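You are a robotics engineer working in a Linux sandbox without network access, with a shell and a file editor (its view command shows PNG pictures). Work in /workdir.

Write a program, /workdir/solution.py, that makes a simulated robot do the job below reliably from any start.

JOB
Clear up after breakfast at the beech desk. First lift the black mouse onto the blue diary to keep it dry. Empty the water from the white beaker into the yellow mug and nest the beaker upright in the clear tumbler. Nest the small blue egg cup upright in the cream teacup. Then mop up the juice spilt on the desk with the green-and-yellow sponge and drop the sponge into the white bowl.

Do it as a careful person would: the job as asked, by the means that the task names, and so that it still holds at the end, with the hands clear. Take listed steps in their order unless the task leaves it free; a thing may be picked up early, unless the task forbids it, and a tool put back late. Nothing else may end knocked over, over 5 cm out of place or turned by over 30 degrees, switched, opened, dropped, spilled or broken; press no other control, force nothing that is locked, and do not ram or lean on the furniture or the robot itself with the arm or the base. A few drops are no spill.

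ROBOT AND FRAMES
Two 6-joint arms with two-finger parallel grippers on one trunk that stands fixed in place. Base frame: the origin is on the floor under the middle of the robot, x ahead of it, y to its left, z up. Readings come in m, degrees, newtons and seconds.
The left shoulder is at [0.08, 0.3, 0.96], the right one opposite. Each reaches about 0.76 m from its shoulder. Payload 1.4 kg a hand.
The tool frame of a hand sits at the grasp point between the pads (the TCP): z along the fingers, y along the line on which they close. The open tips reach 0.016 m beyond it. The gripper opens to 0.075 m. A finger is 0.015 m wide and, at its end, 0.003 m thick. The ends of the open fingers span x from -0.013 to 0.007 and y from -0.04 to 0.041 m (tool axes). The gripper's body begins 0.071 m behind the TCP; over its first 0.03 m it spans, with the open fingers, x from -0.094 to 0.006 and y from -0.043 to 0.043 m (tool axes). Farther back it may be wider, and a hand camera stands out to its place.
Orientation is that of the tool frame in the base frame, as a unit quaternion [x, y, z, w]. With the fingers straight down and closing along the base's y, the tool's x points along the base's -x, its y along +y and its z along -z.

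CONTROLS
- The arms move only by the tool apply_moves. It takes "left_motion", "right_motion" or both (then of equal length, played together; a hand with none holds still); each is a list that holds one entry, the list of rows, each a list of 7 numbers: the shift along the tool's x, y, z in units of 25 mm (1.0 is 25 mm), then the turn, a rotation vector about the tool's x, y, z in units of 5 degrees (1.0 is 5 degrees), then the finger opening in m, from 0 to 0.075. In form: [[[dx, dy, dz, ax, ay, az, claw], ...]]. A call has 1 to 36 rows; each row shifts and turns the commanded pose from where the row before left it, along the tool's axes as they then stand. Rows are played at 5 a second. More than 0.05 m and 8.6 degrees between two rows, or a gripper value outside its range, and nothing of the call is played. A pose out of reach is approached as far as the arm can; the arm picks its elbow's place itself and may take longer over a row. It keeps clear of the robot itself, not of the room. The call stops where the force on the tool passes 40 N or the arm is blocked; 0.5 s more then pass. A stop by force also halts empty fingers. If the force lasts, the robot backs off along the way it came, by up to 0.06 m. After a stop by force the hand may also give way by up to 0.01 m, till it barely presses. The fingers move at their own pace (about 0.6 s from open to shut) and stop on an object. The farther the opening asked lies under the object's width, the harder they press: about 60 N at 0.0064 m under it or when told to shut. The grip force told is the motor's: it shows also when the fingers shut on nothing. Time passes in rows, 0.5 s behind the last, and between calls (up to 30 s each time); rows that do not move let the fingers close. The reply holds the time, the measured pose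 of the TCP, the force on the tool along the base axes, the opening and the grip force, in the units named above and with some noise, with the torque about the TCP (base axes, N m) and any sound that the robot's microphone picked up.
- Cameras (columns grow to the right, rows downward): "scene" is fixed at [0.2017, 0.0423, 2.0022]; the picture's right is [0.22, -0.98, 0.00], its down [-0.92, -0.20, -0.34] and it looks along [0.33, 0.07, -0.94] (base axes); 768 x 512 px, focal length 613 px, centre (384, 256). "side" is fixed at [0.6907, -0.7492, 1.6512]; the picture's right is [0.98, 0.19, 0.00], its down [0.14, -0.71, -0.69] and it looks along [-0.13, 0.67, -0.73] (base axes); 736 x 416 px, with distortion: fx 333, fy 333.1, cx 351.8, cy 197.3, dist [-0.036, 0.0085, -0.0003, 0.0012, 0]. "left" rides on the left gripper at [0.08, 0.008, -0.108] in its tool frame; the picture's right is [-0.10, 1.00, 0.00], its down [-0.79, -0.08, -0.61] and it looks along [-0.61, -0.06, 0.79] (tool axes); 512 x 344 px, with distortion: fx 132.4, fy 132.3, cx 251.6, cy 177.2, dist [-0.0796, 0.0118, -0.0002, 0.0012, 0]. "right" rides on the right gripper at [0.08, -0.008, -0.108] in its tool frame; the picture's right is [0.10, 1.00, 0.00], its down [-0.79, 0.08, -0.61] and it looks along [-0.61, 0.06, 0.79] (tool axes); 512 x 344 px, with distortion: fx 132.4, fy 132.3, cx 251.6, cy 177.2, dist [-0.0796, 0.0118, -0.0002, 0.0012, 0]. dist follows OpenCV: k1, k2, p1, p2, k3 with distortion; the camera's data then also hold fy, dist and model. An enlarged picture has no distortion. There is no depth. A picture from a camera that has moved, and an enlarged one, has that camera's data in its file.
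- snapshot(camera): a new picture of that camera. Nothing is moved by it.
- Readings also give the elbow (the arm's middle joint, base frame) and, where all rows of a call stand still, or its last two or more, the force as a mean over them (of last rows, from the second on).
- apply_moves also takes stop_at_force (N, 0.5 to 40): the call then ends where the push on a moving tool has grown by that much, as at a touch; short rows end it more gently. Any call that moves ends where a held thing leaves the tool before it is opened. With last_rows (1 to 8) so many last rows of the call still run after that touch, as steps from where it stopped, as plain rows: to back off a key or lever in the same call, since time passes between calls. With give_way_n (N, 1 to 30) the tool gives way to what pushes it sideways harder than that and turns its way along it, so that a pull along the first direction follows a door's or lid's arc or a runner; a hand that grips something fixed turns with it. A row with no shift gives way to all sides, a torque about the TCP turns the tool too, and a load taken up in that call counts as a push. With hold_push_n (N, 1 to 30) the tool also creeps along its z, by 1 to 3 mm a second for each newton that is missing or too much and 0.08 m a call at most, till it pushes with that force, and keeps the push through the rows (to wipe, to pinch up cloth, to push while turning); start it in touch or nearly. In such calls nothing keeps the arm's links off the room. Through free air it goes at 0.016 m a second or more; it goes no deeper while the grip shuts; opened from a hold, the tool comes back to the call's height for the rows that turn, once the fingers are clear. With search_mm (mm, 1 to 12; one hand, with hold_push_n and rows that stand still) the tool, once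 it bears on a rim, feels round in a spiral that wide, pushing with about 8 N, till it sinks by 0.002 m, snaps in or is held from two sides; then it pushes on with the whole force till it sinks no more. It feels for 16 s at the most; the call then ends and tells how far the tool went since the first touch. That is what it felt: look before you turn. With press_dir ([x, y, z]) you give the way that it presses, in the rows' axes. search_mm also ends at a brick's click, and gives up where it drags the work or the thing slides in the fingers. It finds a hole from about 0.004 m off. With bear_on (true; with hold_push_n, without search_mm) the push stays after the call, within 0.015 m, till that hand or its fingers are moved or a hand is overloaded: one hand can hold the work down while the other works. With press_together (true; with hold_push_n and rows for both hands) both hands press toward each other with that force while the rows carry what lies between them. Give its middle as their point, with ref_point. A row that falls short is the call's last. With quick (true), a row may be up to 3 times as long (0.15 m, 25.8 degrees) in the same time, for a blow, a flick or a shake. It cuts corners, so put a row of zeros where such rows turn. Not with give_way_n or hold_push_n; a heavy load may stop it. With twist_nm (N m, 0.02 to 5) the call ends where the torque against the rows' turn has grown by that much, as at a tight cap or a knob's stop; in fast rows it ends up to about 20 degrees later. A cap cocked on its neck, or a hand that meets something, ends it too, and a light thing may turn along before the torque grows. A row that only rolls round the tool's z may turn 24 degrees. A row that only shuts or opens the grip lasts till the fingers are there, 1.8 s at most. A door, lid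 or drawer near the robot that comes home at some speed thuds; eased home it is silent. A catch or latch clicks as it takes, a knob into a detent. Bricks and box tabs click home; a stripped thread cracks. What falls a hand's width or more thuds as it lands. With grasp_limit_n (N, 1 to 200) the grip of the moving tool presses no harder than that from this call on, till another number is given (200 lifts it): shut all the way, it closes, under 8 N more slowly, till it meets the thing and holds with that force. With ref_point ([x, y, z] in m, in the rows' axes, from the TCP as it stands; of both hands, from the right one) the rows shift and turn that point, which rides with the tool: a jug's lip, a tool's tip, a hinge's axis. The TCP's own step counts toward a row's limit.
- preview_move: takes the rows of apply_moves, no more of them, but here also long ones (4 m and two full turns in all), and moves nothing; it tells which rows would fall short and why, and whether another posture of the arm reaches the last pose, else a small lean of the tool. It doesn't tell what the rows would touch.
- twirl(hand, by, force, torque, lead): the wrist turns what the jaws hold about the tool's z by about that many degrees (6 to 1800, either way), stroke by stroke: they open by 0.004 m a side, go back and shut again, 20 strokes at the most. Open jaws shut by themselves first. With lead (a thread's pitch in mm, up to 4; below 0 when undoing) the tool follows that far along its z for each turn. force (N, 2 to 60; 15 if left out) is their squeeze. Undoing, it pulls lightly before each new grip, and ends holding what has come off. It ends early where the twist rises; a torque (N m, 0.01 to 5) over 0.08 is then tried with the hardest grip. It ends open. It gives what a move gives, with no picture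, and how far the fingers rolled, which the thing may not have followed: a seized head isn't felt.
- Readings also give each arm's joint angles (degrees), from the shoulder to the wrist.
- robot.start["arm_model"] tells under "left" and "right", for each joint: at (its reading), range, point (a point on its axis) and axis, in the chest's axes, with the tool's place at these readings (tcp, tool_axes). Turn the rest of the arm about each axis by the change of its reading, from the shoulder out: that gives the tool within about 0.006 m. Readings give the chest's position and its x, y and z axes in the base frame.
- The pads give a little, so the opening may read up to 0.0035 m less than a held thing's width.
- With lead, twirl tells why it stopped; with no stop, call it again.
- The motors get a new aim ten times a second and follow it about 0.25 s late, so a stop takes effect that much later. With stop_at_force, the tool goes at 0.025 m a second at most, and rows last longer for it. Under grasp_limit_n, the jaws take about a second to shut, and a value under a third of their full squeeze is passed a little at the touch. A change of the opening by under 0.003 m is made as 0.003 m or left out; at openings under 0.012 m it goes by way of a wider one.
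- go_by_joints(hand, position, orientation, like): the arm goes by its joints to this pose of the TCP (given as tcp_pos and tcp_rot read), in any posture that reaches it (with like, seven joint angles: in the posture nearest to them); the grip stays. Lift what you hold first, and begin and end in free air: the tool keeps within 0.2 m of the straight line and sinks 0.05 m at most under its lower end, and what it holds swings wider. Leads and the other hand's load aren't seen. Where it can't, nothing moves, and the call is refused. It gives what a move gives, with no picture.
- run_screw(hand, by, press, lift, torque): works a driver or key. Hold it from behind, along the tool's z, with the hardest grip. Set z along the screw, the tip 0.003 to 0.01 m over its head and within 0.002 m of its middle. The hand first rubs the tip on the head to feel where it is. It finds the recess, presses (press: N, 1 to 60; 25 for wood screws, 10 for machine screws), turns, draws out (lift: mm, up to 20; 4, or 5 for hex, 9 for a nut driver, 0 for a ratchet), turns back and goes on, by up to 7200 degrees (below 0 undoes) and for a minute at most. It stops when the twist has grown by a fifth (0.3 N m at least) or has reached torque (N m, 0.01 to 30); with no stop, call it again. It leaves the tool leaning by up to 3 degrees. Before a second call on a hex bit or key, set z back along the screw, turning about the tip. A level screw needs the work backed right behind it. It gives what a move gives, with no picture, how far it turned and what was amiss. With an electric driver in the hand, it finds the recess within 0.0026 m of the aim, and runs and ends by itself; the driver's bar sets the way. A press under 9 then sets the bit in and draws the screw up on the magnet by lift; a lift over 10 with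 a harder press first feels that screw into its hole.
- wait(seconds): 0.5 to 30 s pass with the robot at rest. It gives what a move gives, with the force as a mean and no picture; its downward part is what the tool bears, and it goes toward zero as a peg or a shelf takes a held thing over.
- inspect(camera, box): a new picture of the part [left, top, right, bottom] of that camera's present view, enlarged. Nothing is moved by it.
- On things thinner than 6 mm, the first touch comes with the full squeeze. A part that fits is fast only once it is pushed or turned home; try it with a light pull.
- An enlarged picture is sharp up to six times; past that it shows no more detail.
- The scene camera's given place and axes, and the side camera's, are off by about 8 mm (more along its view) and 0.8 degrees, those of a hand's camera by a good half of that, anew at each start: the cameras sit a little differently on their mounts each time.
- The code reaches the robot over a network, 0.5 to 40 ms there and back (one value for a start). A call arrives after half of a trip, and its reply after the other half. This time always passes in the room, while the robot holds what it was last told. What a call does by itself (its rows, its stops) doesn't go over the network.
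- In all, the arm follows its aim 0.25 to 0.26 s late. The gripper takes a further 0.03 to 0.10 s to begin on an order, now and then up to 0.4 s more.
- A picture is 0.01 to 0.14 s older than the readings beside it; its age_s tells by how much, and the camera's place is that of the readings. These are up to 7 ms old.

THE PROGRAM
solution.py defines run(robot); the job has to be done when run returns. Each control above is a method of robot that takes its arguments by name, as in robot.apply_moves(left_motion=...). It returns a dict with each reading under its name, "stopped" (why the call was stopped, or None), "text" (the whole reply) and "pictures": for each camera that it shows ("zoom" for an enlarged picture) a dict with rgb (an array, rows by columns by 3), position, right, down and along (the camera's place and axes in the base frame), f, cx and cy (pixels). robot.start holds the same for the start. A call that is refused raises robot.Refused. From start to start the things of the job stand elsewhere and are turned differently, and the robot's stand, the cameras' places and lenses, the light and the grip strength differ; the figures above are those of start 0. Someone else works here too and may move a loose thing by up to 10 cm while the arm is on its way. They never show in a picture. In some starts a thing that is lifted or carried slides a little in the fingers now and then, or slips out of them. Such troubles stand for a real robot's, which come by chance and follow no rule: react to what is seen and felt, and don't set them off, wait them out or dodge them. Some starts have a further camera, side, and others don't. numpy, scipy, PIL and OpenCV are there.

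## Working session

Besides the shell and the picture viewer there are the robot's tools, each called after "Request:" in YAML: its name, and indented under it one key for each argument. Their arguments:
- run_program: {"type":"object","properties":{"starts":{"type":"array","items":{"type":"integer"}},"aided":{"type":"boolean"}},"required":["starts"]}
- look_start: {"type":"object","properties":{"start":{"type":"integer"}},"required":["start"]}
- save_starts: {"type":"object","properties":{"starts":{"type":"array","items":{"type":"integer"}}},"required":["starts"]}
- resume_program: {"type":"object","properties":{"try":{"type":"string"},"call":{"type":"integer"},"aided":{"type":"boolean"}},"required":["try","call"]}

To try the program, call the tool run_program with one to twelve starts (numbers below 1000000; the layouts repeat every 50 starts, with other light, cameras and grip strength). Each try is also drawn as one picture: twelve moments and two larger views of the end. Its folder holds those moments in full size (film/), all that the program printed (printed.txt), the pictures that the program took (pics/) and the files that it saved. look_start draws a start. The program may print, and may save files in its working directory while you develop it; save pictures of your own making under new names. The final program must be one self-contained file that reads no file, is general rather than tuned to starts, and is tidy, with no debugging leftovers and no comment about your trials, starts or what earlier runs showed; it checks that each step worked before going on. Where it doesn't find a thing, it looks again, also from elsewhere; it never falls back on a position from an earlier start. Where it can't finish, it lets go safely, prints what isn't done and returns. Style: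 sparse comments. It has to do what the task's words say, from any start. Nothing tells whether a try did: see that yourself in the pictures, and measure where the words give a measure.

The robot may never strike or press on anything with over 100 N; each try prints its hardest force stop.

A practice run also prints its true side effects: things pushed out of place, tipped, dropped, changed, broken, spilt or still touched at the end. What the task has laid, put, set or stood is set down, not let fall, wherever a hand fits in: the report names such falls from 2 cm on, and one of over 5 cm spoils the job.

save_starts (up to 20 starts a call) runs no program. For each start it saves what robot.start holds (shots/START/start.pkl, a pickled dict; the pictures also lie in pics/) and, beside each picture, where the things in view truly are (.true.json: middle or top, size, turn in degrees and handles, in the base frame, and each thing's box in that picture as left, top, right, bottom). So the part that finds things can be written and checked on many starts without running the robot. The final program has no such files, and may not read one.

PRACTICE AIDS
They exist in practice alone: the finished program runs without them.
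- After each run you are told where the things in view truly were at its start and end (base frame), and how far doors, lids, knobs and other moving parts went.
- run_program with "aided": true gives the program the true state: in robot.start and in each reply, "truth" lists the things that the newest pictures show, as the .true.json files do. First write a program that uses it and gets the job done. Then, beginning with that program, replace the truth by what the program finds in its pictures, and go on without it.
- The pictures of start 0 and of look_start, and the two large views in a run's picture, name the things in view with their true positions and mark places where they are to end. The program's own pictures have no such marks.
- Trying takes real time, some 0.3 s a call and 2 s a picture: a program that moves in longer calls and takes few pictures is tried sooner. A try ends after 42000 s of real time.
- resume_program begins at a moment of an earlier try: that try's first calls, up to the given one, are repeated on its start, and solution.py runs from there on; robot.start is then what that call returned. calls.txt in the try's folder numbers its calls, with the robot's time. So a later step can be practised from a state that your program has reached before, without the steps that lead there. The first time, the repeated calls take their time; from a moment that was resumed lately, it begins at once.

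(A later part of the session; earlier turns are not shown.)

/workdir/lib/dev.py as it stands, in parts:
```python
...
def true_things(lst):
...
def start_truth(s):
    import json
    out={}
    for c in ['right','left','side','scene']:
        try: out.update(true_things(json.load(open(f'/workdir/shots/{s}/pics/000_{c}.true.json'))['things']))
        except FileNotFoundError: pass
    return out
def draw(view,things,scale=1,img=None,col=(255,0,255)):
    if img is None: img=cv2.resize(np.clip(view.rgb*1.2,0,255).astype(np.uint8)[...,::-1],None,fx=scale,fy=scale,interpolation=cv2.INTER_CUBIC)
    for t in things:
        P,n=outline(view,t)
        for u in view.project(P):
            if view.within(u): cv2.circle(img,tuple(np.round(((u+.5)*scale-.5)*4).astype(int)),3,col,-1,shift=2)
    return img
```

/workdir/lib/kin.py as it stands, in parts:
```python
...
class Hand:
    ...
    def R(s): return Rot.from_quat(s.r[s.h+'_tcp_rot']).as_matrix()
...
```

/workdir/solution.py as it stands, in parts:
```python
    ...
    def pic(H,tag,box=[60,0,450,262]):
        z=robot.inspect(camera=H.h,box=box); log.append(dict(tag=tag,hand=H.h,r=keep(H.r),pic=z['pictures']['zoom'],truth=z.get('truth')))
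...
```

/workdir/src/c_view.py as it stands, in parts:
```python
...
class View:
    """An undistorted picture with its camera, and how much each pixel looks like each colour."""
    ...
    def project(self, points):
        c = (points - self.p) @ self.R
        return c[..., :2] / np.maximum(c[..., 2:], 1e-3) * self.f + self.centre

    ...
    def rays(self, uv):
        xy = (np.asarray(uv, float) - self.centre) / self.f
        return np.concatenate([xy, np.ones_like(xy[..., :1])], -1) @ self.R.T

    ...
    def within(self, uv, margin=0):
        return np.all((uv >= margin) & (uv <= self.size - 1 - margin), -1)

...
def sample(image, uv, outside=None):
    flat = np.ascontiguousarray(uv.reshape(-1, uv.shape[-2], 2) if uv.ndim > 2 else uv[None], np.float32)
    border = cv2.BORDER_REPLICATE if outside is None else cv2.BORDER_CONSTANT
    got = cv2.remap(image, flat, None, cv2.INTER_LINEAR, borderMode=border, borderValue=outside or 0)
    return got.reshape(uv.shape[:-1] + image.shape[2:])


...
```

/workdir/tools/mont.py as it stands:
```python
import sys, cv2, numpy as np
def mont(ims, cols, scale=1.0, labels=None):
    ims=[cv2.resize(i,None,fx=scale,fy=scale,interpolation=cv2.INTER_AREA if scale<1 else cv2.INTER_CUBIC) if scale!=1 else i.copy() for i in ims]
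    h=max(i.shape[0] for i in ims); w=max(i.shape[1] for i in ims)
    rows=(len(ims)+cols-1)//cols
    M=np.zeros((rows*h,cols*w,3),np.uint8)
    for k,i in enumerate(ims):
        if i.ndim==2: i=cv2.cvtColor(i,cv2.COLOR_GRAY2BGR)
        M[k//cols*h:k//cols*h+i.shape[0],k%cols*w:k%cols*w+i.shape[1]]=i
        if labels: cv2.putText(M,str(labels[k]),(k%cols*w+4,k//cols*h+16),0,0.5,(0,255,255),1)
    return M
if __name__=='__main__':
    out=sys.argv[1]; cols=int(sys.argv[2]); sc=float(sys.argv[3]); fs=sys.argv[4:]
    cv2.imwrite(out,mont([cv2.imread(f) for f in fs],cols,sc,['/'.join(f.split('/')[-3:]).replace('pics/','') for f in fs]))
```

Request:
run_program:
  starts: [1,2,3,6,9,12,17,23]
  aided: true

```text
start 1: the program ran to its end; ended at 16 s after 30 calls; force stops 0; side effects: none; picture: runs/007_start1/film.png
truly, at the start (base frame, m): computer mouse middle [0.686, -0.252, 0.81], turned -169.0 degrees; diary middle [0.575, -0.387, 0.8], turned 2.0 degrees; tape water cup middle [0.589, 0.162, 0.835], turned 160.0 degrees; mug middle [0.648, 0.048, 0.837], turned 154.0 degrees; tumbler middle [0.588, 0.265, 0.836], turned -3.0 degrees; egg cup middle [0.597, -0.241, 0.821], turned -22.0 degrees; teacup middle [0.676, -0.103, 0.821], turned -25.0 degrees; sponge middle [0.72, 0.327, 0.806]; cereal bowl middle [0.662, 0.578, 0.824], turned 4.0 degrees; audio lead middle [0.776, -0.301, 0.792]; keyboard space key middle [0.793, 0.132, 0.818], slid to -0.0 (shut 0.0, open 0.002); keyboard key y middle [0.818, 0.216, 0.817], slid to -0.0 (shut 0.0, open 0.002); keyboard key x middle [0.818, 0.196, 0.817], slid to -0.0 (shut 0.0, open 0.002); keyboard minus key middle [0.801, -0.133, 0.82], slid to -0.0 (shut 0.0, open 0.002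); keyboard key c middle [0.818, 0.177, 0.818], slid to -0.0 (shut 0.0, open 0.002); keyboard key v middle [0.818, 0.157, 0.818], slid to -0.0 (shut 0.0, open 0.002)
truly, at the end (base frame, m): computer mouse middle [0.686, -0.252, 0.81], turned -169.0 degrees; diary middle [0.575, -0.387, 0.8], turned 2.0 degrees; tape water cup middle [0.589, 0.162, 0.835], turned 160.0 degrees; mug middle [0.648, 0.048, 0.837], turned 154.0 degrees; tumbler middle [0.588, 0.265, 0.836], turned -3.0 degrees; egg cup middle [0.597, -0.241, 0.821], turned -22.0 degrees; teacup middle [0.676, -0.103, 0.821], turned -25.0 degrees; sponge middle [0.72, 0.327, 0.806]; cereal bowl middle [0.662, 0.578, 0.824], turned 4.0 degrees; audio lead middle [0.776, -0.301, 0.792]; keyboard space key middle [0.793, 0.132, 0.818], slid to -0.0 (shut 0.0, open 0.002); keyboard minus key middle [0.801, -0.133, 0.82], slid to -0.0 (shut 0.0, open 0.002); keyboard key v middle [0.818, 0.157, 0.818], slid to -0.0 (shut 0.0, open 0.002); keyboard key b middle [0.818, 0.138, 0.818], slid to -0.0 (shut 0.0, open 0.002); keyboard key c middle [0.818, 0.177, 0.818], slid to -0.0 (shut 0.0, open 0.002); keyboard key n middle [0.818, 0.118, 0.818], slid to -0.0 (shut 0.0, open 0.002)
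truly, parts that move: keyboard space key slides from 0 (shut) to 2 (open) mm: -0 at the start, -0 to -0 on the way, -0 at the end; keyboard key y slides from 0 (shut) to 2 (open) mm: -0 at the start, -0 to -0 on the way, -0 at the end; keyboard key x slides from 0 (shut) to 2 (open) mm: -0 at the start, -0 to -0 on the way, -0 at the end; keyboard minus key slides from 0 (shut) to 2 (open) mm: -0 at the start, -0 to -0 on the way, -0 at the end; keyboard key c slides from 0 (shut) to 2 (open) mm: -0 at the start, -0 to -0 on the way, -0 at the end; keyboard key v slides from 0 (shut) to 2 (open) mm: -0 at the start, -0 to -0 on the way, -0 at the end; keyboard key a slides from 0 (shut) to 2 (open) mm: -0 at the start, -0 to -0 on the way, -0 at the end; keyboard right key slides from 0 (shut) to 2 (open) mm: -0 at the start, -0 to -0 on the way, -0 at the end
130.9855375289917

start 2: the program crashed; ended at 0 s after 1 calls; force stops 0; side effects: none; picture: runs/007_start2/film.png
truly, at the start (base frame, m): computer mouse middle [0.706, -0.203, 0.81], turned 6.0 degrees; diary middle [0.575, -0.437, 0.8], turned 2.0 degrees; tape water cup middle [0.705, 0.082, 0.835], turned 159.0 degrees; mug middle [0.561, 0.045, 0.837], turned -60.0 degrees; tumbler middle [0.633, 0.199, 0.836], turned -65.0 degrees; egg cup middle [0.659, -0.311, 0.821], turned 21.0 degrees; teacup middle [0.579, -0.159, 0.821], turned -62.0 degrees; sponge middle [0.75, 0.293, 0.806]; cereal bowl middle [0.645, 0.468, 0.824], turned 172.0 degrees; audio lead middle [0.776, -0.351, 0.792]; keyboard minus key middle [0.801, -0.183, 0.82], slid to -0.0 (shut 0.0, open 0.002); keyboard plus key middle [0.801, -0.143, 0.82], slid to -0.0 (shut 0.0, open 0.002); keyboard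 key y middle [0.818, 0.166, 0.817], slid to -0.0 (shut 0.0, open 0.002)
truly, at the end (base frame, m): computer mouse middle [0.706, -0.203, 0.81], turned 6.0 degrees; diary middle [0.575, -0.437, 0.8], turned 2.0 degrees; tape water cup middle [0.705, 0.082, 0.835], turned 159.0 degrees; mug middle [0.561, 0.045, 0.837], turned -60.0 degrees; tumbler middle [0.633, 0.199, 0.836], turned -65.0 degrees; egg cup middle [0.659, -0.311, 0.821], turned 21.0 degrees; teacup middle [0.579, -0.159, 0.821], turned -62.0 degrees; sponge middle [0.75, 0.293, 0.806]; cereal bowl middle [0.645, 0.468, 0.824], turned 172.0 degrees; audio lead middle [0.776, -0.351, 0.792]; keyboard minus key middle [0.801, -0.183, 0.82], slid to -0.0 (shut 0.0, open 0.002); keyboard plus key middle [0.801, -0.143, 0.82], slid to -0.0 (shut 0.0, open 0.002); keyboard key y middle [0.818, 0.166, 0.817], slid to -0.0 (shut 0.0, open 0.002)
truly, parts that move: keyboard minus key slides from 0 (shut) to 2 (open) mm: -0 at the start, -0 to -0 on the way, -0 at the end; keyboard plus key slides from 0 (shut) to 2 (open) mm: -0 at the start, -0 to -0 on the way, -0 at the end; keyboard key y slides from 0 (shut) to 2 (open) mm: -0 at the start, -0 to -0 on the way, -0 at the end
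Traceback (most recent call last):
  File "solution.py", line 17, in run
    both([0.3,0.3,0.96],tool(0,15),[0.3,-0.3,0.96],tool(0,15))
    ~~~~^^^^^^^^^^^^^^^^^^^^^^^^^^^^^^^^^^^^^^^^^^^^^^^^^^^^^^
  File "solution.py", line 12, in both
    L.r=Rr.r=robot.apply_moves(left_motion=[a+[z]*(n-len(a))],right_motion=[b+[z]*(n-len(b))])
             ~~~~~~~~~~~~~~~~~^^^^^^^^^^^^^^^^^^^^^^^^^^^^^^^^^^^^^^^^^^^^^^^^^^^^^^^^^^^^^^^^
Refused: 0.0752 is not a number from 0 to 0.075

start 3: the program ran to its end; ended at 16 s after 30 calls; force stops 0; side effects: none; picture: runs/007_start3/film.png
truly, at the start (base frame, m): computer mouse middle [0.624, -0.343, 0.81], turned -115.0 degrees; diary middle [0.525, -0.487, 0.8], turned 2.0 degrees; tape water cup middle [0.592, 0.051, 0.835], turned 147.0 degrees; mug middle [0.574, -0.064, 0.837], turned -176.0 degrees; tumbler middle [0.57, 0.16, 0.836], turned -90.0 degrees; egg cup middle [0.512, -0.35, 0.821], turned -5.0 degrees; teacup middle [0.594, -0.19, 0.821], turned 42.0 degrees; sponge middle [0.682, 0.253, 0.806]; cereal bowl middle [0.544, 0.432, 0.824], turned 95.0 degrees; audio lead middle [0.726, -0.401, 0.792]; keyboard minus key middle [0.751, -0.233, 0.82], slid to -0.0 (shut 0.0, open 0.002); keyboard plus key middle [0.751, -0.193, 0.82], slid to -0.0 (shut 0.0, open 0.002); keyboard right key middle [0.779, -0.233, 0.82], slid to -0.0 (shut 0.0, open 0.002); keyboard left key middle [0.779, -0.193, 0.82], slid to -0.0 (shut 0.0, open 0.002); memory stick dock middle [0.76, 0.48, 0.802], turned -90.0 degrees; keyboard key y middle [0.768, 0.116, 0.817], slid to -0.0 (shut 0.0, open 0.002)
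truly, at the end (base frame, m): computer mouse middle [0.624, -0.343, 0.81], turned -115.0 degrees; diary middle [0.525, -0.487, 0.8], turned 2.0 degrees; tape water cup middle [0.592, 0.051, 0.835], turned 147.0 degrees; mug middle [0.574, -0.064, 0.837], turned -176.0 degrees; tumbler middle [0.57, 0.16, 0.836], turned -90.0 degrees; egg cup middle [0.512, -0.35, 0.821], turned -5.0 degrees; teacup middle [0.594, -0.19, 0.821], turned 42.0 degrees; sponge middle [0.682, 0.253, 0.806]; cereal bowl middle [0.544, 0.432, 0.824], turned 95.0 degrees; keyboard minus key middle [0.751, -0.233, 0.82], slid to -0.0 (shut 0.0, open 0.002); audio lead middle [0.726, -0.401, 0.792]; keyboard plus key middle [0.751, -0.193, 0.82], slid to -0.0 (shut 0.0, open 0.002); keyboard right key middle [0.779, -0.233, 0.82], slid to -0.0 (shut 0.0, open 0.002); keyboard left key middle [0.779, -0.193, 0.82], slid to -0.0 (shut 0.0, open 0.002); keyboard down key middle [0.807, -0.233, 0.82], slid to -0.0 (shut 0.0, open 0.002); keyboard key y middle [0.768, 0.116, 0.817], slid to -0.0 (shut 0.0, open 0.002)
truly, parts that move: keyboard minus key slides from 0 (shut) to 2 (open) mm: -0 at the start, -0 to -0 on the way, -0 at the end; keyboard plus key slides from 0 (shut) to 2 (open) mm: -0 at the start, -0 to -0 on the way, -0 at the end; keyboard right key slides from 0 (shut) to 2 (open) mm: -0 at the start, -0 to -0 on the way, -0 at the end; keyboard left key slides from 0 (shut) to 2 (open) mm: -0 at the start, -0 to -0 on the way, -0 at the end; keyboard key y slides from 0 (shut) to 2 (open) mm: -0 at the start, -0 to -0 on the way, -0 at the end; keyboard down key slides from 0 (shut) to 2 (open) mm: -0 at the start, -0 to -0 on the way, -0 at the end; keyboard key x slides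 from 0 (shut) to 2 (open) mm: -0 at the start, -0 to -0 on the way, -0 at the end; keyboard space key slides from 0 (shut) to 2 (open) mm: -0 at the start, -0 to -0 on the way, -0 at the end
109.99823570251465

start 6: the program ran to its end; ended at 18 s after 30 calls; force stops 0; side effects: none; picture: runs/007_start6/film.png
truly, at the start (base frame, m): computer mouse middle [0.628, -0.355, 0.81], turned 103.0 degrees; diary middle [0.525, -0.487, 0.8], turned 2.0 degrees; tape water cup middle [0.652, -0.008, 0.835], turned 178.0 degrees; mug middle [0.531, 0.031, 0.837], turned 175.0 degrees; tumbler middle [0.596, 0.144, 0.836], turned -179.0 degrees; egg cup middle [0.488, -0.352, 0.821], turned -50.0 degrees; teacup middle [0.563, -0.211, 0.821], turned -162.0 degrees; sponge middle [0.714, 0.301, 0.806]; cereal bowl middle [0.618, 0.531, 0.824], turned 76.0 degrees; memory stick dock middle [0.76, 0.48, 0.802], turned -90.0 degrees; keyboard key y middle [0.768, 0.116, 0.817], slid to -0.0 (shut 0.0, open 0.002); amplifier middle [0.634, 0.59, 0.696], turned -90.0 degrees; keyboard key x middle [0.768, 0.096, 0.817], slid to -0.0 (shut 0.0, open 0.002); audio lead middle [0.726, -0.401, 0.792]; keyboard key a middle [0.791, 0.123, 0.817], slid to -0.0 (shut 0.0, open 0.002); keyboard key c middle [0.768, 0.077, 0.818], slid to -0.0 (shut 0.0, open 0.002)
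truly, at the end (base frame, m): computer mouse middle [0.628, -0.355, 0.81], turned 103.0 degrees; diary middle [0.525, -0.487, 0.8], turned 2.0 degrees; tape water cup middle [0.652, -0.008, 0.835], turned 178.0 degrees; mug middle [0.531, 0.031, 0.837], turned 175.0 degrees; tumbler middle [0.596, 0.144, 0.836], turned -179.0 degrees; egg cup middle [0.488, -0.352, 0.821], turned -50.0 degrees; teacup middle [0.563, -0.211, 0.821], turned -162.0 degrees; sponge middle [0.714, 0.301, 0.806]; cereal bowl middle [0.618, 0.531, 0.824], turned 76.0 degrees; keyboard minus key middle [0.751, -0.233, 0.82], slid to -0.0 (shut 0.0, open 0.002); audio lead middle [0.726, -0.401, 0.792]; keyboard plus key middle [0.751, -0.193, 0.82], slid to -0.0 (shut 0.0, open 0.002); keyboard right key middle [0.779, -0.233, 0.82], slid to -0.0 (shut 0.0, open 0.002); keyboard left key middle [0.779, -0.193, 0.82], slid to -0.0 (shut 0.0, open 0.002); keyboard down key middle [0.807, -0.233, 0.82], slid to -0.0 (shut 0.0, open 0.002); keyboard key y middle [0.768, 0.116, 0.817], slid to -0.0 (shut 0.0, open 0.002)
truly, parts that move: keyboard key y slides from 0 (shut) to 2 (open) mm: -0 at the start, -0 to -0 on the way, -0 at the end; keyboard key x slides from 0 (shut) to 2 (open) mm: -0 at the start, -0 to -0 on the way, -0 at the end; keyboard key a slides from 0 (shut) to 2 (open) mm: -0 at the start, -0 to -0 on the way, -0 at the end; keyboard key c slides from 0 (shut) to 2 (open) mm: -0 at the start, -0 to -0 on the way, -0 at the end; keyboard minus key slides from 0 (shut) to 2 (open) mm: -0 at the start, -0 to -0 on the way, -0 at the end; keyboard plus key slides from 0 (shut) to 2 (open) mm: -0 at the start, -0 to -0 on the way, -0 at the end; keyboard right key slides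 from 0 (shut) to 2 (open) mm: -0 at the start, -0 to -0 on the way, -0 at the end; keyboard left key slides from 0 (shut) to 2 (open) mm: -0 at the start, -0 to -0 on the way, -0 at the end
138.1737926006317

start 9: the program ran to its end; ended at 18 s after 30 calls; force stops 0; side effects: none; picture: runs/007_start9/film.png
truly, at the start (base frame, m): computer mouse middle [0.63, -0.404, 0.81], turned 173.0 degrees; diary middle [0.525, -0.537, 0.8], turned 2.0 degrees; tape water cup middle [0.665, -0.049, 0.835], turned -93.0 degrees; mug middle [0.55, -0.07, 0.837], turned 34.0 degrees; tumbler middle [0.52, 0.076, 0.836], turned -170.0 degrees; egg cup middle [0.512, -0.393, 0.821], turned -168.0 degrees; teacup middle [0.545, -0.254, 0.821], turned -156.0 degrees; sponge middle [0.676, 0.224, 0.806]; cereal bowl middle [0.641, 0.468, 0.824], turned -94.0 degrees; amplifier middle [0.634, 0.54, 0.696], turned -90.0 degrees; memory stick dock middle [0.76, 0.43, 0.802], turned -90.0 degrees; desk pedestal first drawer middle [0.619, 0.522, 0.579], slid to 0.0 (shut 0.0, open 0.296); keyboard key y middle [0.768, 0.066, 0.817], slid to -0.0 (shut 0.0, open 0.002)
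truly, at the end (base frame, m): computer mouse middle [0.63, -0.404, 0.81], turned 173.0 degrees; diary middle [0.525, -0.537, 0.8], turned 2.0 degrees; tape water cup middle [0.665, -0.049, 0.835], turned -93.0 degrees; mug middle [0.55, -0.07, 0.837], turned 34.0 degrees; tumbler middle [0.52, 0.076, 0.836], turned -170.0 degrees; egg cup middle [0.512, -0.393, 0.821], turned -168.0 degrees; teacup middle [0.545, -0.254, 0.821], turned -156.0 degrees; sponge middle [0.676, 0.224, 0.806]; cereal bowl middle [0.641, 0.468, 0.824], turned -94.0 degrees; keyboard minus key middle [0.751, -0.283, 0.82], slid to -0.0 (shut 0.0, open 0.002); keyboard plus key middle [0.751, -0.243, 0.82], slid to -0.0 (shut 0.0, open 0.002); keyboard right key middle [0.779, -0.283, 0.82], slid to -0.0 (shut 0.0, open 0.002); keyboard left key middle [0.779, -0.243, 0.82], slid to -0.0 (shut 0.0, open 0.002); audio lead middle [0.726, -0.451, 0.792]; keyboard down key middle [0.807, -0.283, 0.82], slid to -0.0 (shut 0.0, open 0.002); keyboard up key middle [0.807, -0.243, 0.82], slid to -0.0 (shut 0.0, open 0.002)
truly, parts that move: desk pedestal first drawer slides from 0 (shut) to 296 (open) mm: 0 at the start, 0 to 0 on the way, 0 at the end; keyboard key y slides from 0 (shut) to 2 (open) mm: -0 at the start, -0 to -0 on the way, -0 at the end; keyboard minus key slides from 0 (shut) to 2 (open) mm: -0 at the start, -0 to -0 on the way, -0 at the end; keyboard plus key slides from 0 (shut) to 2 (open) mm: -0 at the start, -0 to -0 on the way, -0 at the end; keyboard right key slides from 0 (shut) to 2 (open) mm: -0 at the start, -0 to -0 on the way, -0 at the end; keyboard left key slides from 0 (shut) to 2 (open) mm: -0 at the start, -0 to -0 on the way, -0 at the end; keyboard up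 key slides from 0 (shut) to 2 (open) mm: -0 at the start, -0 to -0 on the way, -0 at the end; keyboard down key slides from 0 (shut) to 2 (open) mm: -0 at the start, -0 to -0 on the way, -0 at the end
115.31614017486572

start 12: the program ran to its end; ended at 17 s after 30 calls; force stops 0; side effects: none; picture: runs/007_start12/film.png
truly, at the start (base frame, m): computer mouse middle [0.64, -0.36, 0.81], turned -90.0 degrees; diary middle [0.525, -0.487, 0.8], turned 2.0 degrees; tape water cup middle [0.577, 0.058, 0.835], turned 0.0 degrees; mug middle [0.514, -0.052, 0.837], turned -142.0 degrees; tumbler middle [0.57, 0.16, 0.836], turned -90.0 degrees; egg cup middle [0.533, -0.33, 0.821], turned 17.0 degrees; teacup middle [0.634, -0.209, 0.821], turned -112.0 degrees; sponge middle [0.676, 0.231, 0.806]; cereal bowl middle [0.535, 0.494, 0.824], turned -17.0 degrees; memory stick dock middle [0.76, 0.48, 0.802], turned -90.0 degrees; keyboard key y middle [0.768, 0.116, 0.817], slid to -0.0 (shut 0.0, open 0.002); amplifier middle [0.634, 0.59, 0.696], turned -90.0 degrees; keyboard key x middle [0.768, 0.096, 0.817], slid to -0.0 (shut 0.0, open 0.002); audio lead middle [0.726, -0.401, 0.792]; keyboard key a middle [0.791, 0.123, 0.817], slid to -0.0 (shut 0.0, open 0.002); keyboard key c middle [0.768, 0.077, 0.818], slid to -0.0 (shut 0.0, open 0.002)
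truly, at the end (base frame, m): computer mouse middle [0.64, -0.36, 0.81], turned -90.0 degrees; diary middle [0.525, -0.487, 0.8], turned 2.0 degrees; tape water cup middle [0.577, 0.058, 0.835], turned 0.0 degrees; mug middle [0.514, -0.052, 0.837], turned -142.0 degrees; tumbler middle [0.57, 0.16, 0.836], turned -90.0 degrees; egg cup middle [0.533, -0.33, 0.821], turned 17.0 degrees; teacup middle [0.634, -0.209, 0.821], turned -112.0 degrees; sponge middle [0.676, 0.231, 0.806]; cereal bowl middle [0.535, 0.494, 0.824], turned -17.0 degrees; keyboard minus key middle [0.751, -0.233, 0.82], slid to -0.0 (shut 0.0, open 0.002); audio lead middle [0.726, -0.401, 0.792]; keyboard plus key middle [0.751, -0.193, 0.82], slid to -0.0 (shut 0.0, open 0.002); keyboard right key middle [0.779, -0.233, 0.82], slid to -0.0 (shut 0.0, open 0.002); keyboard left key middle [0.779, -0.193, 0.82], slid to -0.0 (shut 0.0, open 0.002); keyboard key y middle [0.768, 0.116, 0.817], slid to -0.0 (shut 0.0, open 0.002); keyboard key x middle [0.768, 0.096, 0.817], slid to -0.0 (shut 0.0, open 0.002)
truly, parts that move: keyboard key y slides from 0 (shut) to 2 (open) mm: -0 at the start, -0 to -0 on the way, -0 at the end; keyboard key x slides from 0 (shut) to 2 (open) mm: -0 at the start, -0 to -0 on the way, -0 at the end; keyboard key a slides from 0 (shut) to 2 (open) mm: -0 at the start, -0 to -0 on the way, -0 at the end; keyboard key c slides from 0 (shut) to 2 (open) mm: -0 at the start, -0 to -0 on the way, -0 at the end; keyboard minus key slides from 0 (shut) to 2 (open) mm: -0 at the start, -0 to -0 on the way, -0 at the end; keyboard plus key slides from 0 (shut) to 2 (open) mm: -0 at the start, -0 to -0 on the way, -0 at the end; keyboard right key slides from 0 (shut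) to 2 (open) mm: -0 at the start, -0 to -0 on the way, -0 at the end; keyboard left key slides from 0 (shut) to 2 (open) mm: -0 at the start, -0 to -0 on the way, -0 at the end
131.2024028301239

start 17: the program ran to its end; ended at 17 s after 30 calls; force stops 0; side effects: none; picture: runs/007_start17/film.png
truly, at the start (base frame, m): computer mouse middle [0.682, -0.261, 0.81], turned 119.0 degrees; diary middle [0.575, -0.387, 0.8], turned 2.0 degrees; tape water cup middle [0.666, 0.18, 0.835], turned 132.0 degrees; mug middle [0.689, -0.06, 0.837], turned -86.0 degrees; tumbler middle [0.55, 0.235, 0.836], turned -137.0 degrees; egg cup middle [0.548, -0.235, 0.821], turned -18.0 degrees; teacup middle [0.564, -0.087, 0.821], turned -100.0 degrees; sponge middle [0.727, 0.329, 0.806]; cereal bowl middle [0.6, 0.647, 0.824], turned 84.0 degrees; audio lead middle [0.776, -0.301, 0.792]; keyboard space key middle [0.793, 0.132, 0.818], slid to -0.0 (shut 0.0, open 0.002); keyboard key y middle [0.818, 0.216, 0.817], slid to -0.0 (shut 0.0, open 0.002); keyboard key x middle [0.818, 0.196, 0.817], slid to -0.0 (shut 0.0, open 0.002); keyboard minus key middle [0.801, -0.133, 0.82], slid to -0.0 (shut 0.0, open 0.002); keyboard key c middle [0.818, 0.177, 0.818], slid to -0.0 (shut 0.0, open 0.002); keyboard key v middle [0.818, 0.157, 0.818], slid to -0.0 (shut 0.0, open 0.002)
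truly, at the end (base frame, m): computer mouse middle [0.682, -0.261, 0.81], turned 119.0 degrees; diary middle [0.575, -0.387, 0.8], turned 2.0 degrees; tape water cup middle [0.666, 0.18, 0.835], turned 132.0 degrees; mug middle [0.689, -0.06, 0.837], turned -86.0 degrees; tumbler middle [0.55, 0.235, 0.836], turned -137.0 degrees; egg cup middle [0.548, -0.235, 0.821], turned -18.0 degrees; teacup middle [0.564, -0.087, 0.821], turned -100.0 degrees; sponge middle [0.727, 0.329, 0.806]; cereal bowl middle [0.6, 0.647, 0.824], turned 84.0 degrees; audio lead middle [0.776, -0.301, 0.792]; keyboard space key middle [0.793, 0.132, 0.818], slid to -0.0 (shut 0.0, open 0.002); keyboard minus key middle [0.801, -0.133, 0.82], slid to -0.0 (shut 0.0, open 0.002); keyboard key v middle [0.818, 0.157, 0.818], slid to -0.0 (shut 0.0, open 0.002); keyboard key b middle [0.818, 0.138, 0.818], slid to -0.0 (shut 0.0, open 0.002); keyboard key c middle [0.818, 0.177, 0.818], slid to -0.0 (shut 0.0, open 0.002); keyboard key n middle [0.818, 0.118, 0.818], slid to -0.0 (shut 0.0, open 0.002)
truly, parts that move: keyboard space key slides from 0 (shut) to 2 (open) mm: -0 at the start, -0 to -0 on the way, -0 at the end; keyboard key y slides from 0 (shut) to 2 (open) mm: -0 at the start, -0 to -0 on the way, -0 at the end; keyboard key x slides from 0 (shut) to 2 (open) mm: -0 at the start, -0 to -0 on the way, -0 at the end; keyboard minus key slides from 0 (shut) to 2 (open) mm: -0 at the start, -0 to -0 on the way, -0 at the end; keyboard key c slides from 0 (shut) to 2 (open) mm: -0 at the start, -0 to -0 on the way, -0 at the end; keyboard key v slides from 0 (shut) to 2 (open) mm: -0 at the start, -0 to -0 on the way, -0 at the end; keyboard key b slides from 0 (shut) to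 2 (open) mm: -0 at the start, -0 to -0 on the way, -0 at the end; keyboard key a slides from 0 (shut) to 2 (open) mm: -0 at the start, -0 to -0 on the way, -0 at the end
137.03043222427368

start 23: the program ran to its end; ended at 17 s after 30 calls; force stops 0; side effects: none; picture: runs/007_start23/film.png
truly, at the start (base frame, m): computer mouse middle [0.708, -0.189, 0.81], turned -176.0 degrees; diary middle [0.575, -0.387, 0.8], turned 2.0 degrees; tape water cup middle [0.603, 0.147, 0.835], turned 173.0 degrees; mug middle [0.656, 0.03, 0.837], turned 92.0 degrees; tumbler middle [0.564, 0.248, 0.836], turned 23.0 degrees; egg cup middle [0.559, -0.236, 0.821], turned 21.0 degrees; teacup middle [0.568, -0.122, 0.821], turned 67.0 degrees; sponge middle [0.765, 0.346, 0.806]; cereal bowl middle [0.679, 0.554, 0.824], turned -165.0 degrees; audio lead middle [0.776, -0.301, 0.792]; keyboard space key middle [0.793, 0.132, 0.818], slid to -0.0 (shut 0.0, open 0.002); keyboard key y middle [0.818, 0.216, 0.817], slid to -0.0 (shut 0.0, open 0.002); keyboard key x middle [0.818, 0.196, 0.817], slid to -0.0 (shut 0.0, open 0.002); keyboard minus key middle [0.801, -0.133, 0.82], slid to -0.0 (shut 0.0, open 0.002); keyboard key c middle [0.818, 0.177, 0.818], slid to -0.0 (shut 0.0, open 0.002); keyboard key v middle [0.818, 0.157, 0.818], slid to -0.0 (shut 0.0, open 0.002)
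truly, at the end (base frame, m): computer mouse middle [0.708, -0.189, 0.81], turned -176.0 degrees; diary middle [0.575, -0.387, 0.8], turned 2.0 degrees; tape water cup middle [0.603, 0.147, 0.835], turned 173.0 degrees; mug middle [0.656, 0.03, 0.837], turned 92.0 degrees; tumbler middle [0.564, 0.248, 0.836], turned 23.0 degrees; egg cup middle [0.559, -0.236, 0.821], turned 21.0 degrees; teacup middle [0.568, -0.122, 0.821], turned 67.0 degrees; sponge middle [0.765, 0.346, 0.806]; cereal bowl middle [0.679, 0.554, 0.824], turned -165.0 degrees; audio lead middle [0.776, -0.301, 0.792]; keyboard space key middle [0.793, 0.132, 0.818], slid to -0.0 (shut 0.0, open 0.002); keyboard minus key middle [0.801, -0.133, 0.82], slid to -0.0 (shut 0.0, open 0.002); keyboard key v middle [0.818, 0.157, 0.818], slid to -0.0 (shut 0.0, open 0.002); keyboard key b middle [0.818, 0.138, 0.818], slid to -0.0 (shut 0.0, open 0.002); keyboard key c middle [0.818, 0.177, 0.818], slid to -0.0 (shut 0.0, open 0.002); keyboard key n middle [0.818, 0.118, 0.818], slid to -0.0 (shut 0.0, open 0.002)
truly, parts that move: keyboard space key slides from 0 (shut) to 2 (open) mm: -0 at the start, -0 to -0 on the way, -0 at the end; keyboard key y slides from 0 (shut) to 2 (open) mm: -0 at the start, -0 to -0 on the way, -0 at the end; keyboard key x slides from 0 (shut) to 2 (open) mm: -0 at the start, -0 to -0 on the way, -0 at the end; keyboard minus key slides from 0 (shut) to 2 (open) mm: -0 at the start, -0 to -0 on the way, -0 at the end; keyboard key c slides from 0 (shut) to 2 (open) mm: -0 at the start, -0 to -0 on the way, -0 at the end; keyboard key v slides from 0 (shut) to 2 (open) mm: -0 at the start, -0 to -0 on the way, -0 at the end; keyboard key a slides from 0 (shut) to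 2 (open) mm: -0 at the start, -0 to -0 on the way, -0 at the end; keyboard right key slides from 0 (shut) to 2 (open) mm: -0 at the start, -0 to -0 on the way, -0 at the end
111.20070266723633
```

```bash
cd /workdir; du -sh runs; df -h . | tail -1
```

```text
326M	runs
/dev/vda        252G  1.9G   80G   3% /
```

```bash
cd /workdir
cat > /tmp/v.py <<'E'
import sys; sys.path.insert(0,'lib'); from dev import *
ims=[];orth=[]
for s in (1,3,6,9,12,17,23):
    log,st=pickle.load(open(f'runs/007_start{s}/log.pkl','rb'))
    if s in (1,3,6):
      for e in log:
        if e['tag']=='fingers':
            v=View(e['pic']); im=np.clip(255*(v.rgb/255)**0.7,0,255).astype(np.uint8)[...,::-1].copy(); h=e['hand']; p=np.array(e['r'][h+'_tcp_pos']); R=Rotation.from_quat(e['r'][h+'_tcp_rot']).as_matrix()
            for sy in(-1,1):
                for x,y,z in ((0.007,0.0375,0.016),(-0.013,0.0375,0.016),(0.007,0.0375,-0.03)): cv2.circle(im,tuple(int(a) for a in v.project(p+R@[x,sy*y,z])),2,(0,255,0),-1)
            ims.append(im)
    gx,gy=np.meshgrid(np.arange(0.72,0.44,-0.001),np.arange(0.5,0.1,-0.001),indexing='ij'); X=np.stack([gx,gy,0*gx+DESK],-1); o=np.zeros(gx.shape+(3,))
    for e in log:
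        if e['tag']=='tile':
            v=View(e['pic']); uv=v.project(X); m=v.within(uv); o[m]=sample(v.rgb,uv)[m]
    orth.append(o.astype(np.uint8)[...,::-1].copy())
cv2.imwrite('view/a.png',mont(ims,3)); cv2.imwrite('view/b.png',mont(orth,4))
E
python3 /tmp/v.py
```

```text
(no output)
```

View /workdir/view/a.png

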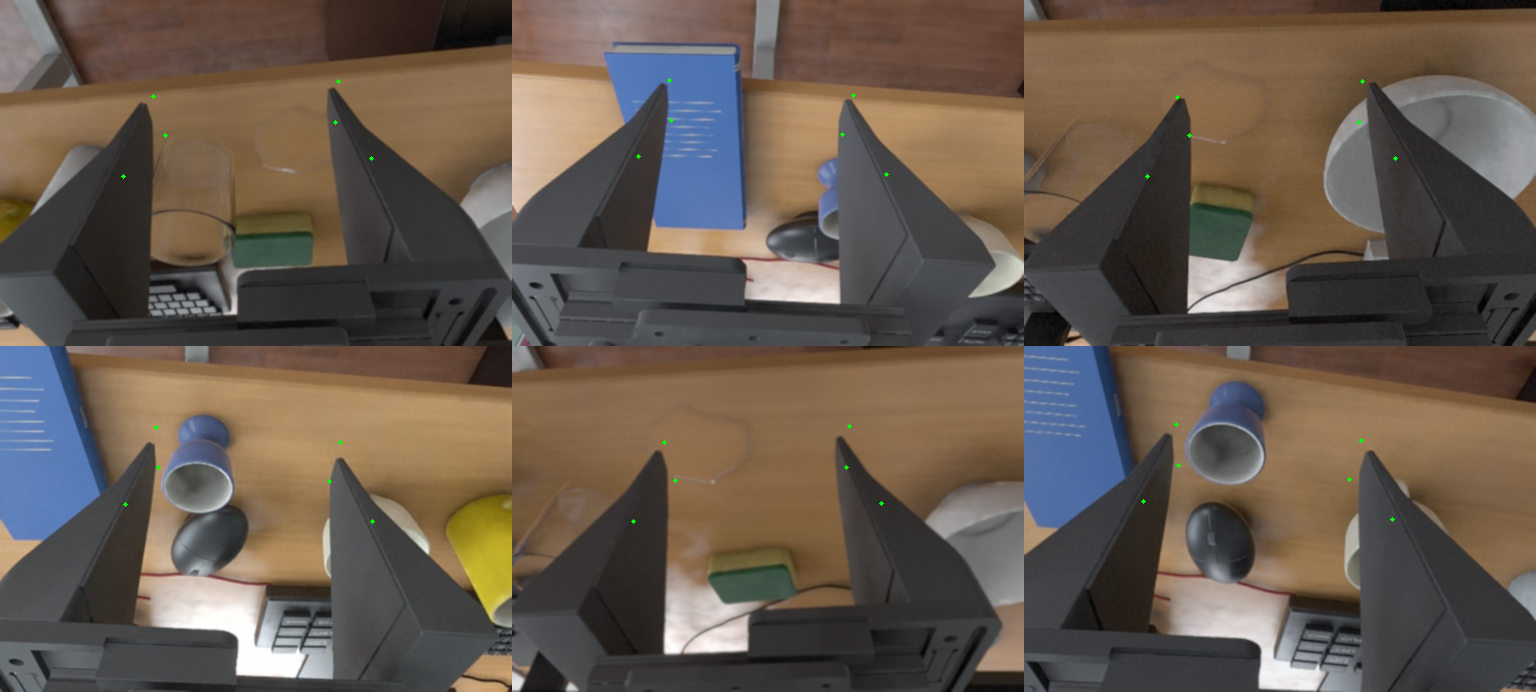

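View /workdir/view/b.png

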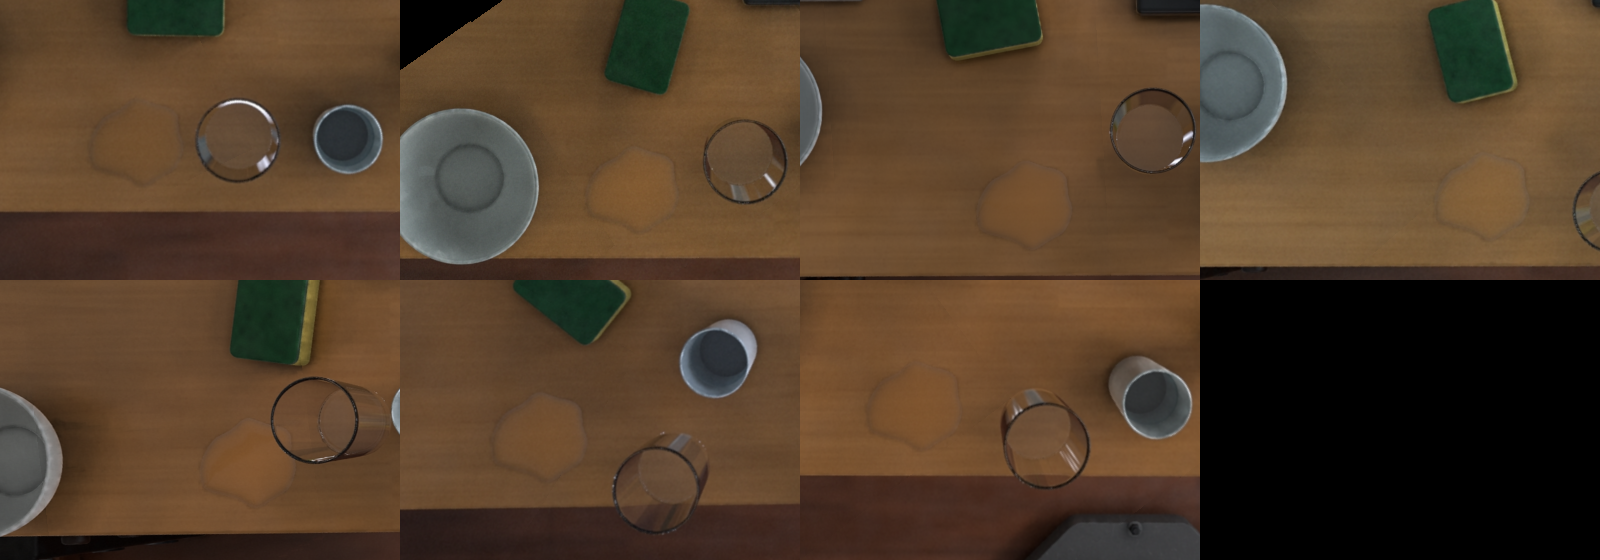

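```bash
cd /workdir; cat > /tmp/v.py <<'E'
import sys; sys.path.insert(0,'lib'); from dev import *
from scipy.optimize import least_squares
inner=[];outer=[];offs=[]
for s in (1,3,6,9,12,17,23):
    log,st=pickle.load(open(f'runs/007_start{s}/log.pkl','rb'))
    for e in log:
        if e['tag']!='fingers': continue
        v=View(e['pic']); h=e['hand']; p=np.array(e['r'][h+'_tcp_pos']); R=Rotation.from_quat(e['r'][h+'_tcp_rot']).as_matrix()
        v.p=R.T@(v.p-p); v.R=R.T@v.R
        big=cv2.resize(v.rgb,None,fx=3,fy=3,interpolation=cv2.INTER_CUBIC).max(2)
        A=np.array([[0.0045,sy*0.039,0.016] for sy in(-1,1)]); ap=[];C=[]
        for u,sy in zip(v.project(A),(-1,1)):
            seed=(v.project(np.array([0,sy*0.04,-0.02]))*3).astype(int); u=(u*3).astype(int)
            win=big[u[1]-60:u[1]+30,u[0]-60:u[0]+60]; thr=(np.median(win)+big[seed[1],seed[0]])/2
            n,lab=cv2.connectedComponents((big<thr).astype(np.uint8)); m=(lab==lab[seed[1],seed[0]]).astype(np.uint8); m[:u[1]-70]=0; m[u[1]+260:]=0;m[:,:max(0,u[0]-220)]=0;m[:,u[0]+220:]=0
            c=max(cv2.findContours(m,cv2.RETR_EXTERNAL,cv2.CHAIN_APPROX_NONE)[0],key=len)[:,0].astype(float)
            top=c[c[:,1]<=c[:,1].min()+3]; ap.append((np.array([top[:,0].mean(),top[:,1].min()])+0.5)/3-0.5); C.append((c[c[:,1]<u[1]+255]+0.5)/3-0.5)
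        p0=v.p.copy()
        def f(d): v.p=p0+d; return (v.project(A)-ap).ravel()
        r=least_squares(f,np.zeros(3),x_scale=1e-3); f(r.x); print(s,h,r.x*1000,r.fun,e['r'][h+'_width']); offs.append(r.x*[1,1,1])
        if np.abs(r.x).max()>0.012 or np.abs(r.fun).max()>3: continue
        for c,a,sy in zip(C,ap,(-1,1)):
            ray=v.rays(c); Xi=v.p+ray*((sy*0.0375-v.p[1])/ray[:,1])[:,None]; Xo=v.p+ray*((0.0045-v.p[0])/ray[:,0])[:,None]
            isin=Xo[:,1]*sy<0.039
            inner.append(Xi[isin]); outer.append(Xo[~isin]*[1,sy,1])
I=np.concatenate(inner)*1000;O=np.concatenate(outer)*1000
for z in (15.5,15,14,12,9,6,3,0,-5,-10,-15,-20,-25): 
    a=I[np.abs(I[:,2]-z)<0.4,0]; b=O[np.abs(O[:,2]-z)<0.3,1]
    print(z,'inner x',np.percentile(a,[25,50,75]) if len(a) else '', 'outer y',np.percentile(b,[25,50,75]) if len(b) else '')
print(np.median(offs,0)*1000)
E
python3 /tmp/v.py
```

```text
1 left [-0.348  4.048  0.324] [ 0.016  0.194 -0.016 -0.188] 0.075
1 right [ 1.235  2.324 -3.523] [-0.011  0.135  0.012 -0.14 ] 0.075
3 left [-2.167 -2.397 -0.136] [ 0.018  0.209 -0.017 -0.203] 0.075
3 right [-18.753  11.968  28.014] [ -1.15   13.554   1.201 -14.154] 0.075
6 left [ 3.97   4.179 -4.529] [ 0.051  0.597 -0.049 -0.58 ] 0.075
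6 right [-19.255   8.631  27.316] [ -0.944  10.896   0.987 -11.389] 0.075
9 left [ 0.119 -0.869  2.594] [ 0.013  0.153 -0.012 -0.148] 0.075
9 right [  6.408  -8.664 -16.355] [ -1.658  19.52    1.706 -20.089] 0.075
12 left [-0.917 -0.622  4.363] [-0.012 -0.148  0.012  0.144] 0.075
12 right [-21.945   9.995  31.557] [ -0.914  10.76    0.955 -11.238] 0.075
17 left [-5.742  3.44   4.229] [-0.028 -0.327  0.027  0.316] 0.075
17 right [-6.652 -0.079  2.288] [ 0.085 -0.976 -0.088  1.01 ] 0.075
23 left [-0.544 -0.908  1.193] [-0.    -0.005  0.     0.005] 0.0749
23 right [-2.574 -4.056 -2.831] [ 0.    -0.003 -0.     0.003] 0.0749
15.5 inner x [-5.265 -1.886  1.339] outer y [39.493 39.779 40.045]
15 inner x [-7.706 -6.098 -0.149] outer y [39.759 40.    40.279]
14 inner x [-9.993 -7.87  -6.962] outer y [40.048 40.262 40.506]
12 inner x [-12.462  -9.922  -9.212] outer y [40.426 40.718 40.952]
9 inner x [-14.933 -12.94  -12.049] outer y [40.89  41.101 41.409]
6 inner x [-19.716 -16.888 -14.932] outer y [41.438 41.658 41.926]
3 inner x [-20.746 -18.938 -17.842] outer y [41.944 42.224 42.475]
0 inner x [-22.497 -21.111 -20.012] outer y [42.494 42.737 43.074]
-5 inner x [-23.91  -23.184 -22.853] outer y [43.404 43.638 43.998]
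-10 inner x  outer y [44.545 45.193 48.972]
-15 inner x  outer y [46.27  46.78  47.936]
-20 inner x  outer y [48.111 48.802 49.655]
-25 inner x  outer y [50.128 50.435 50.845]
[-1.542  1.122  1.741]
```

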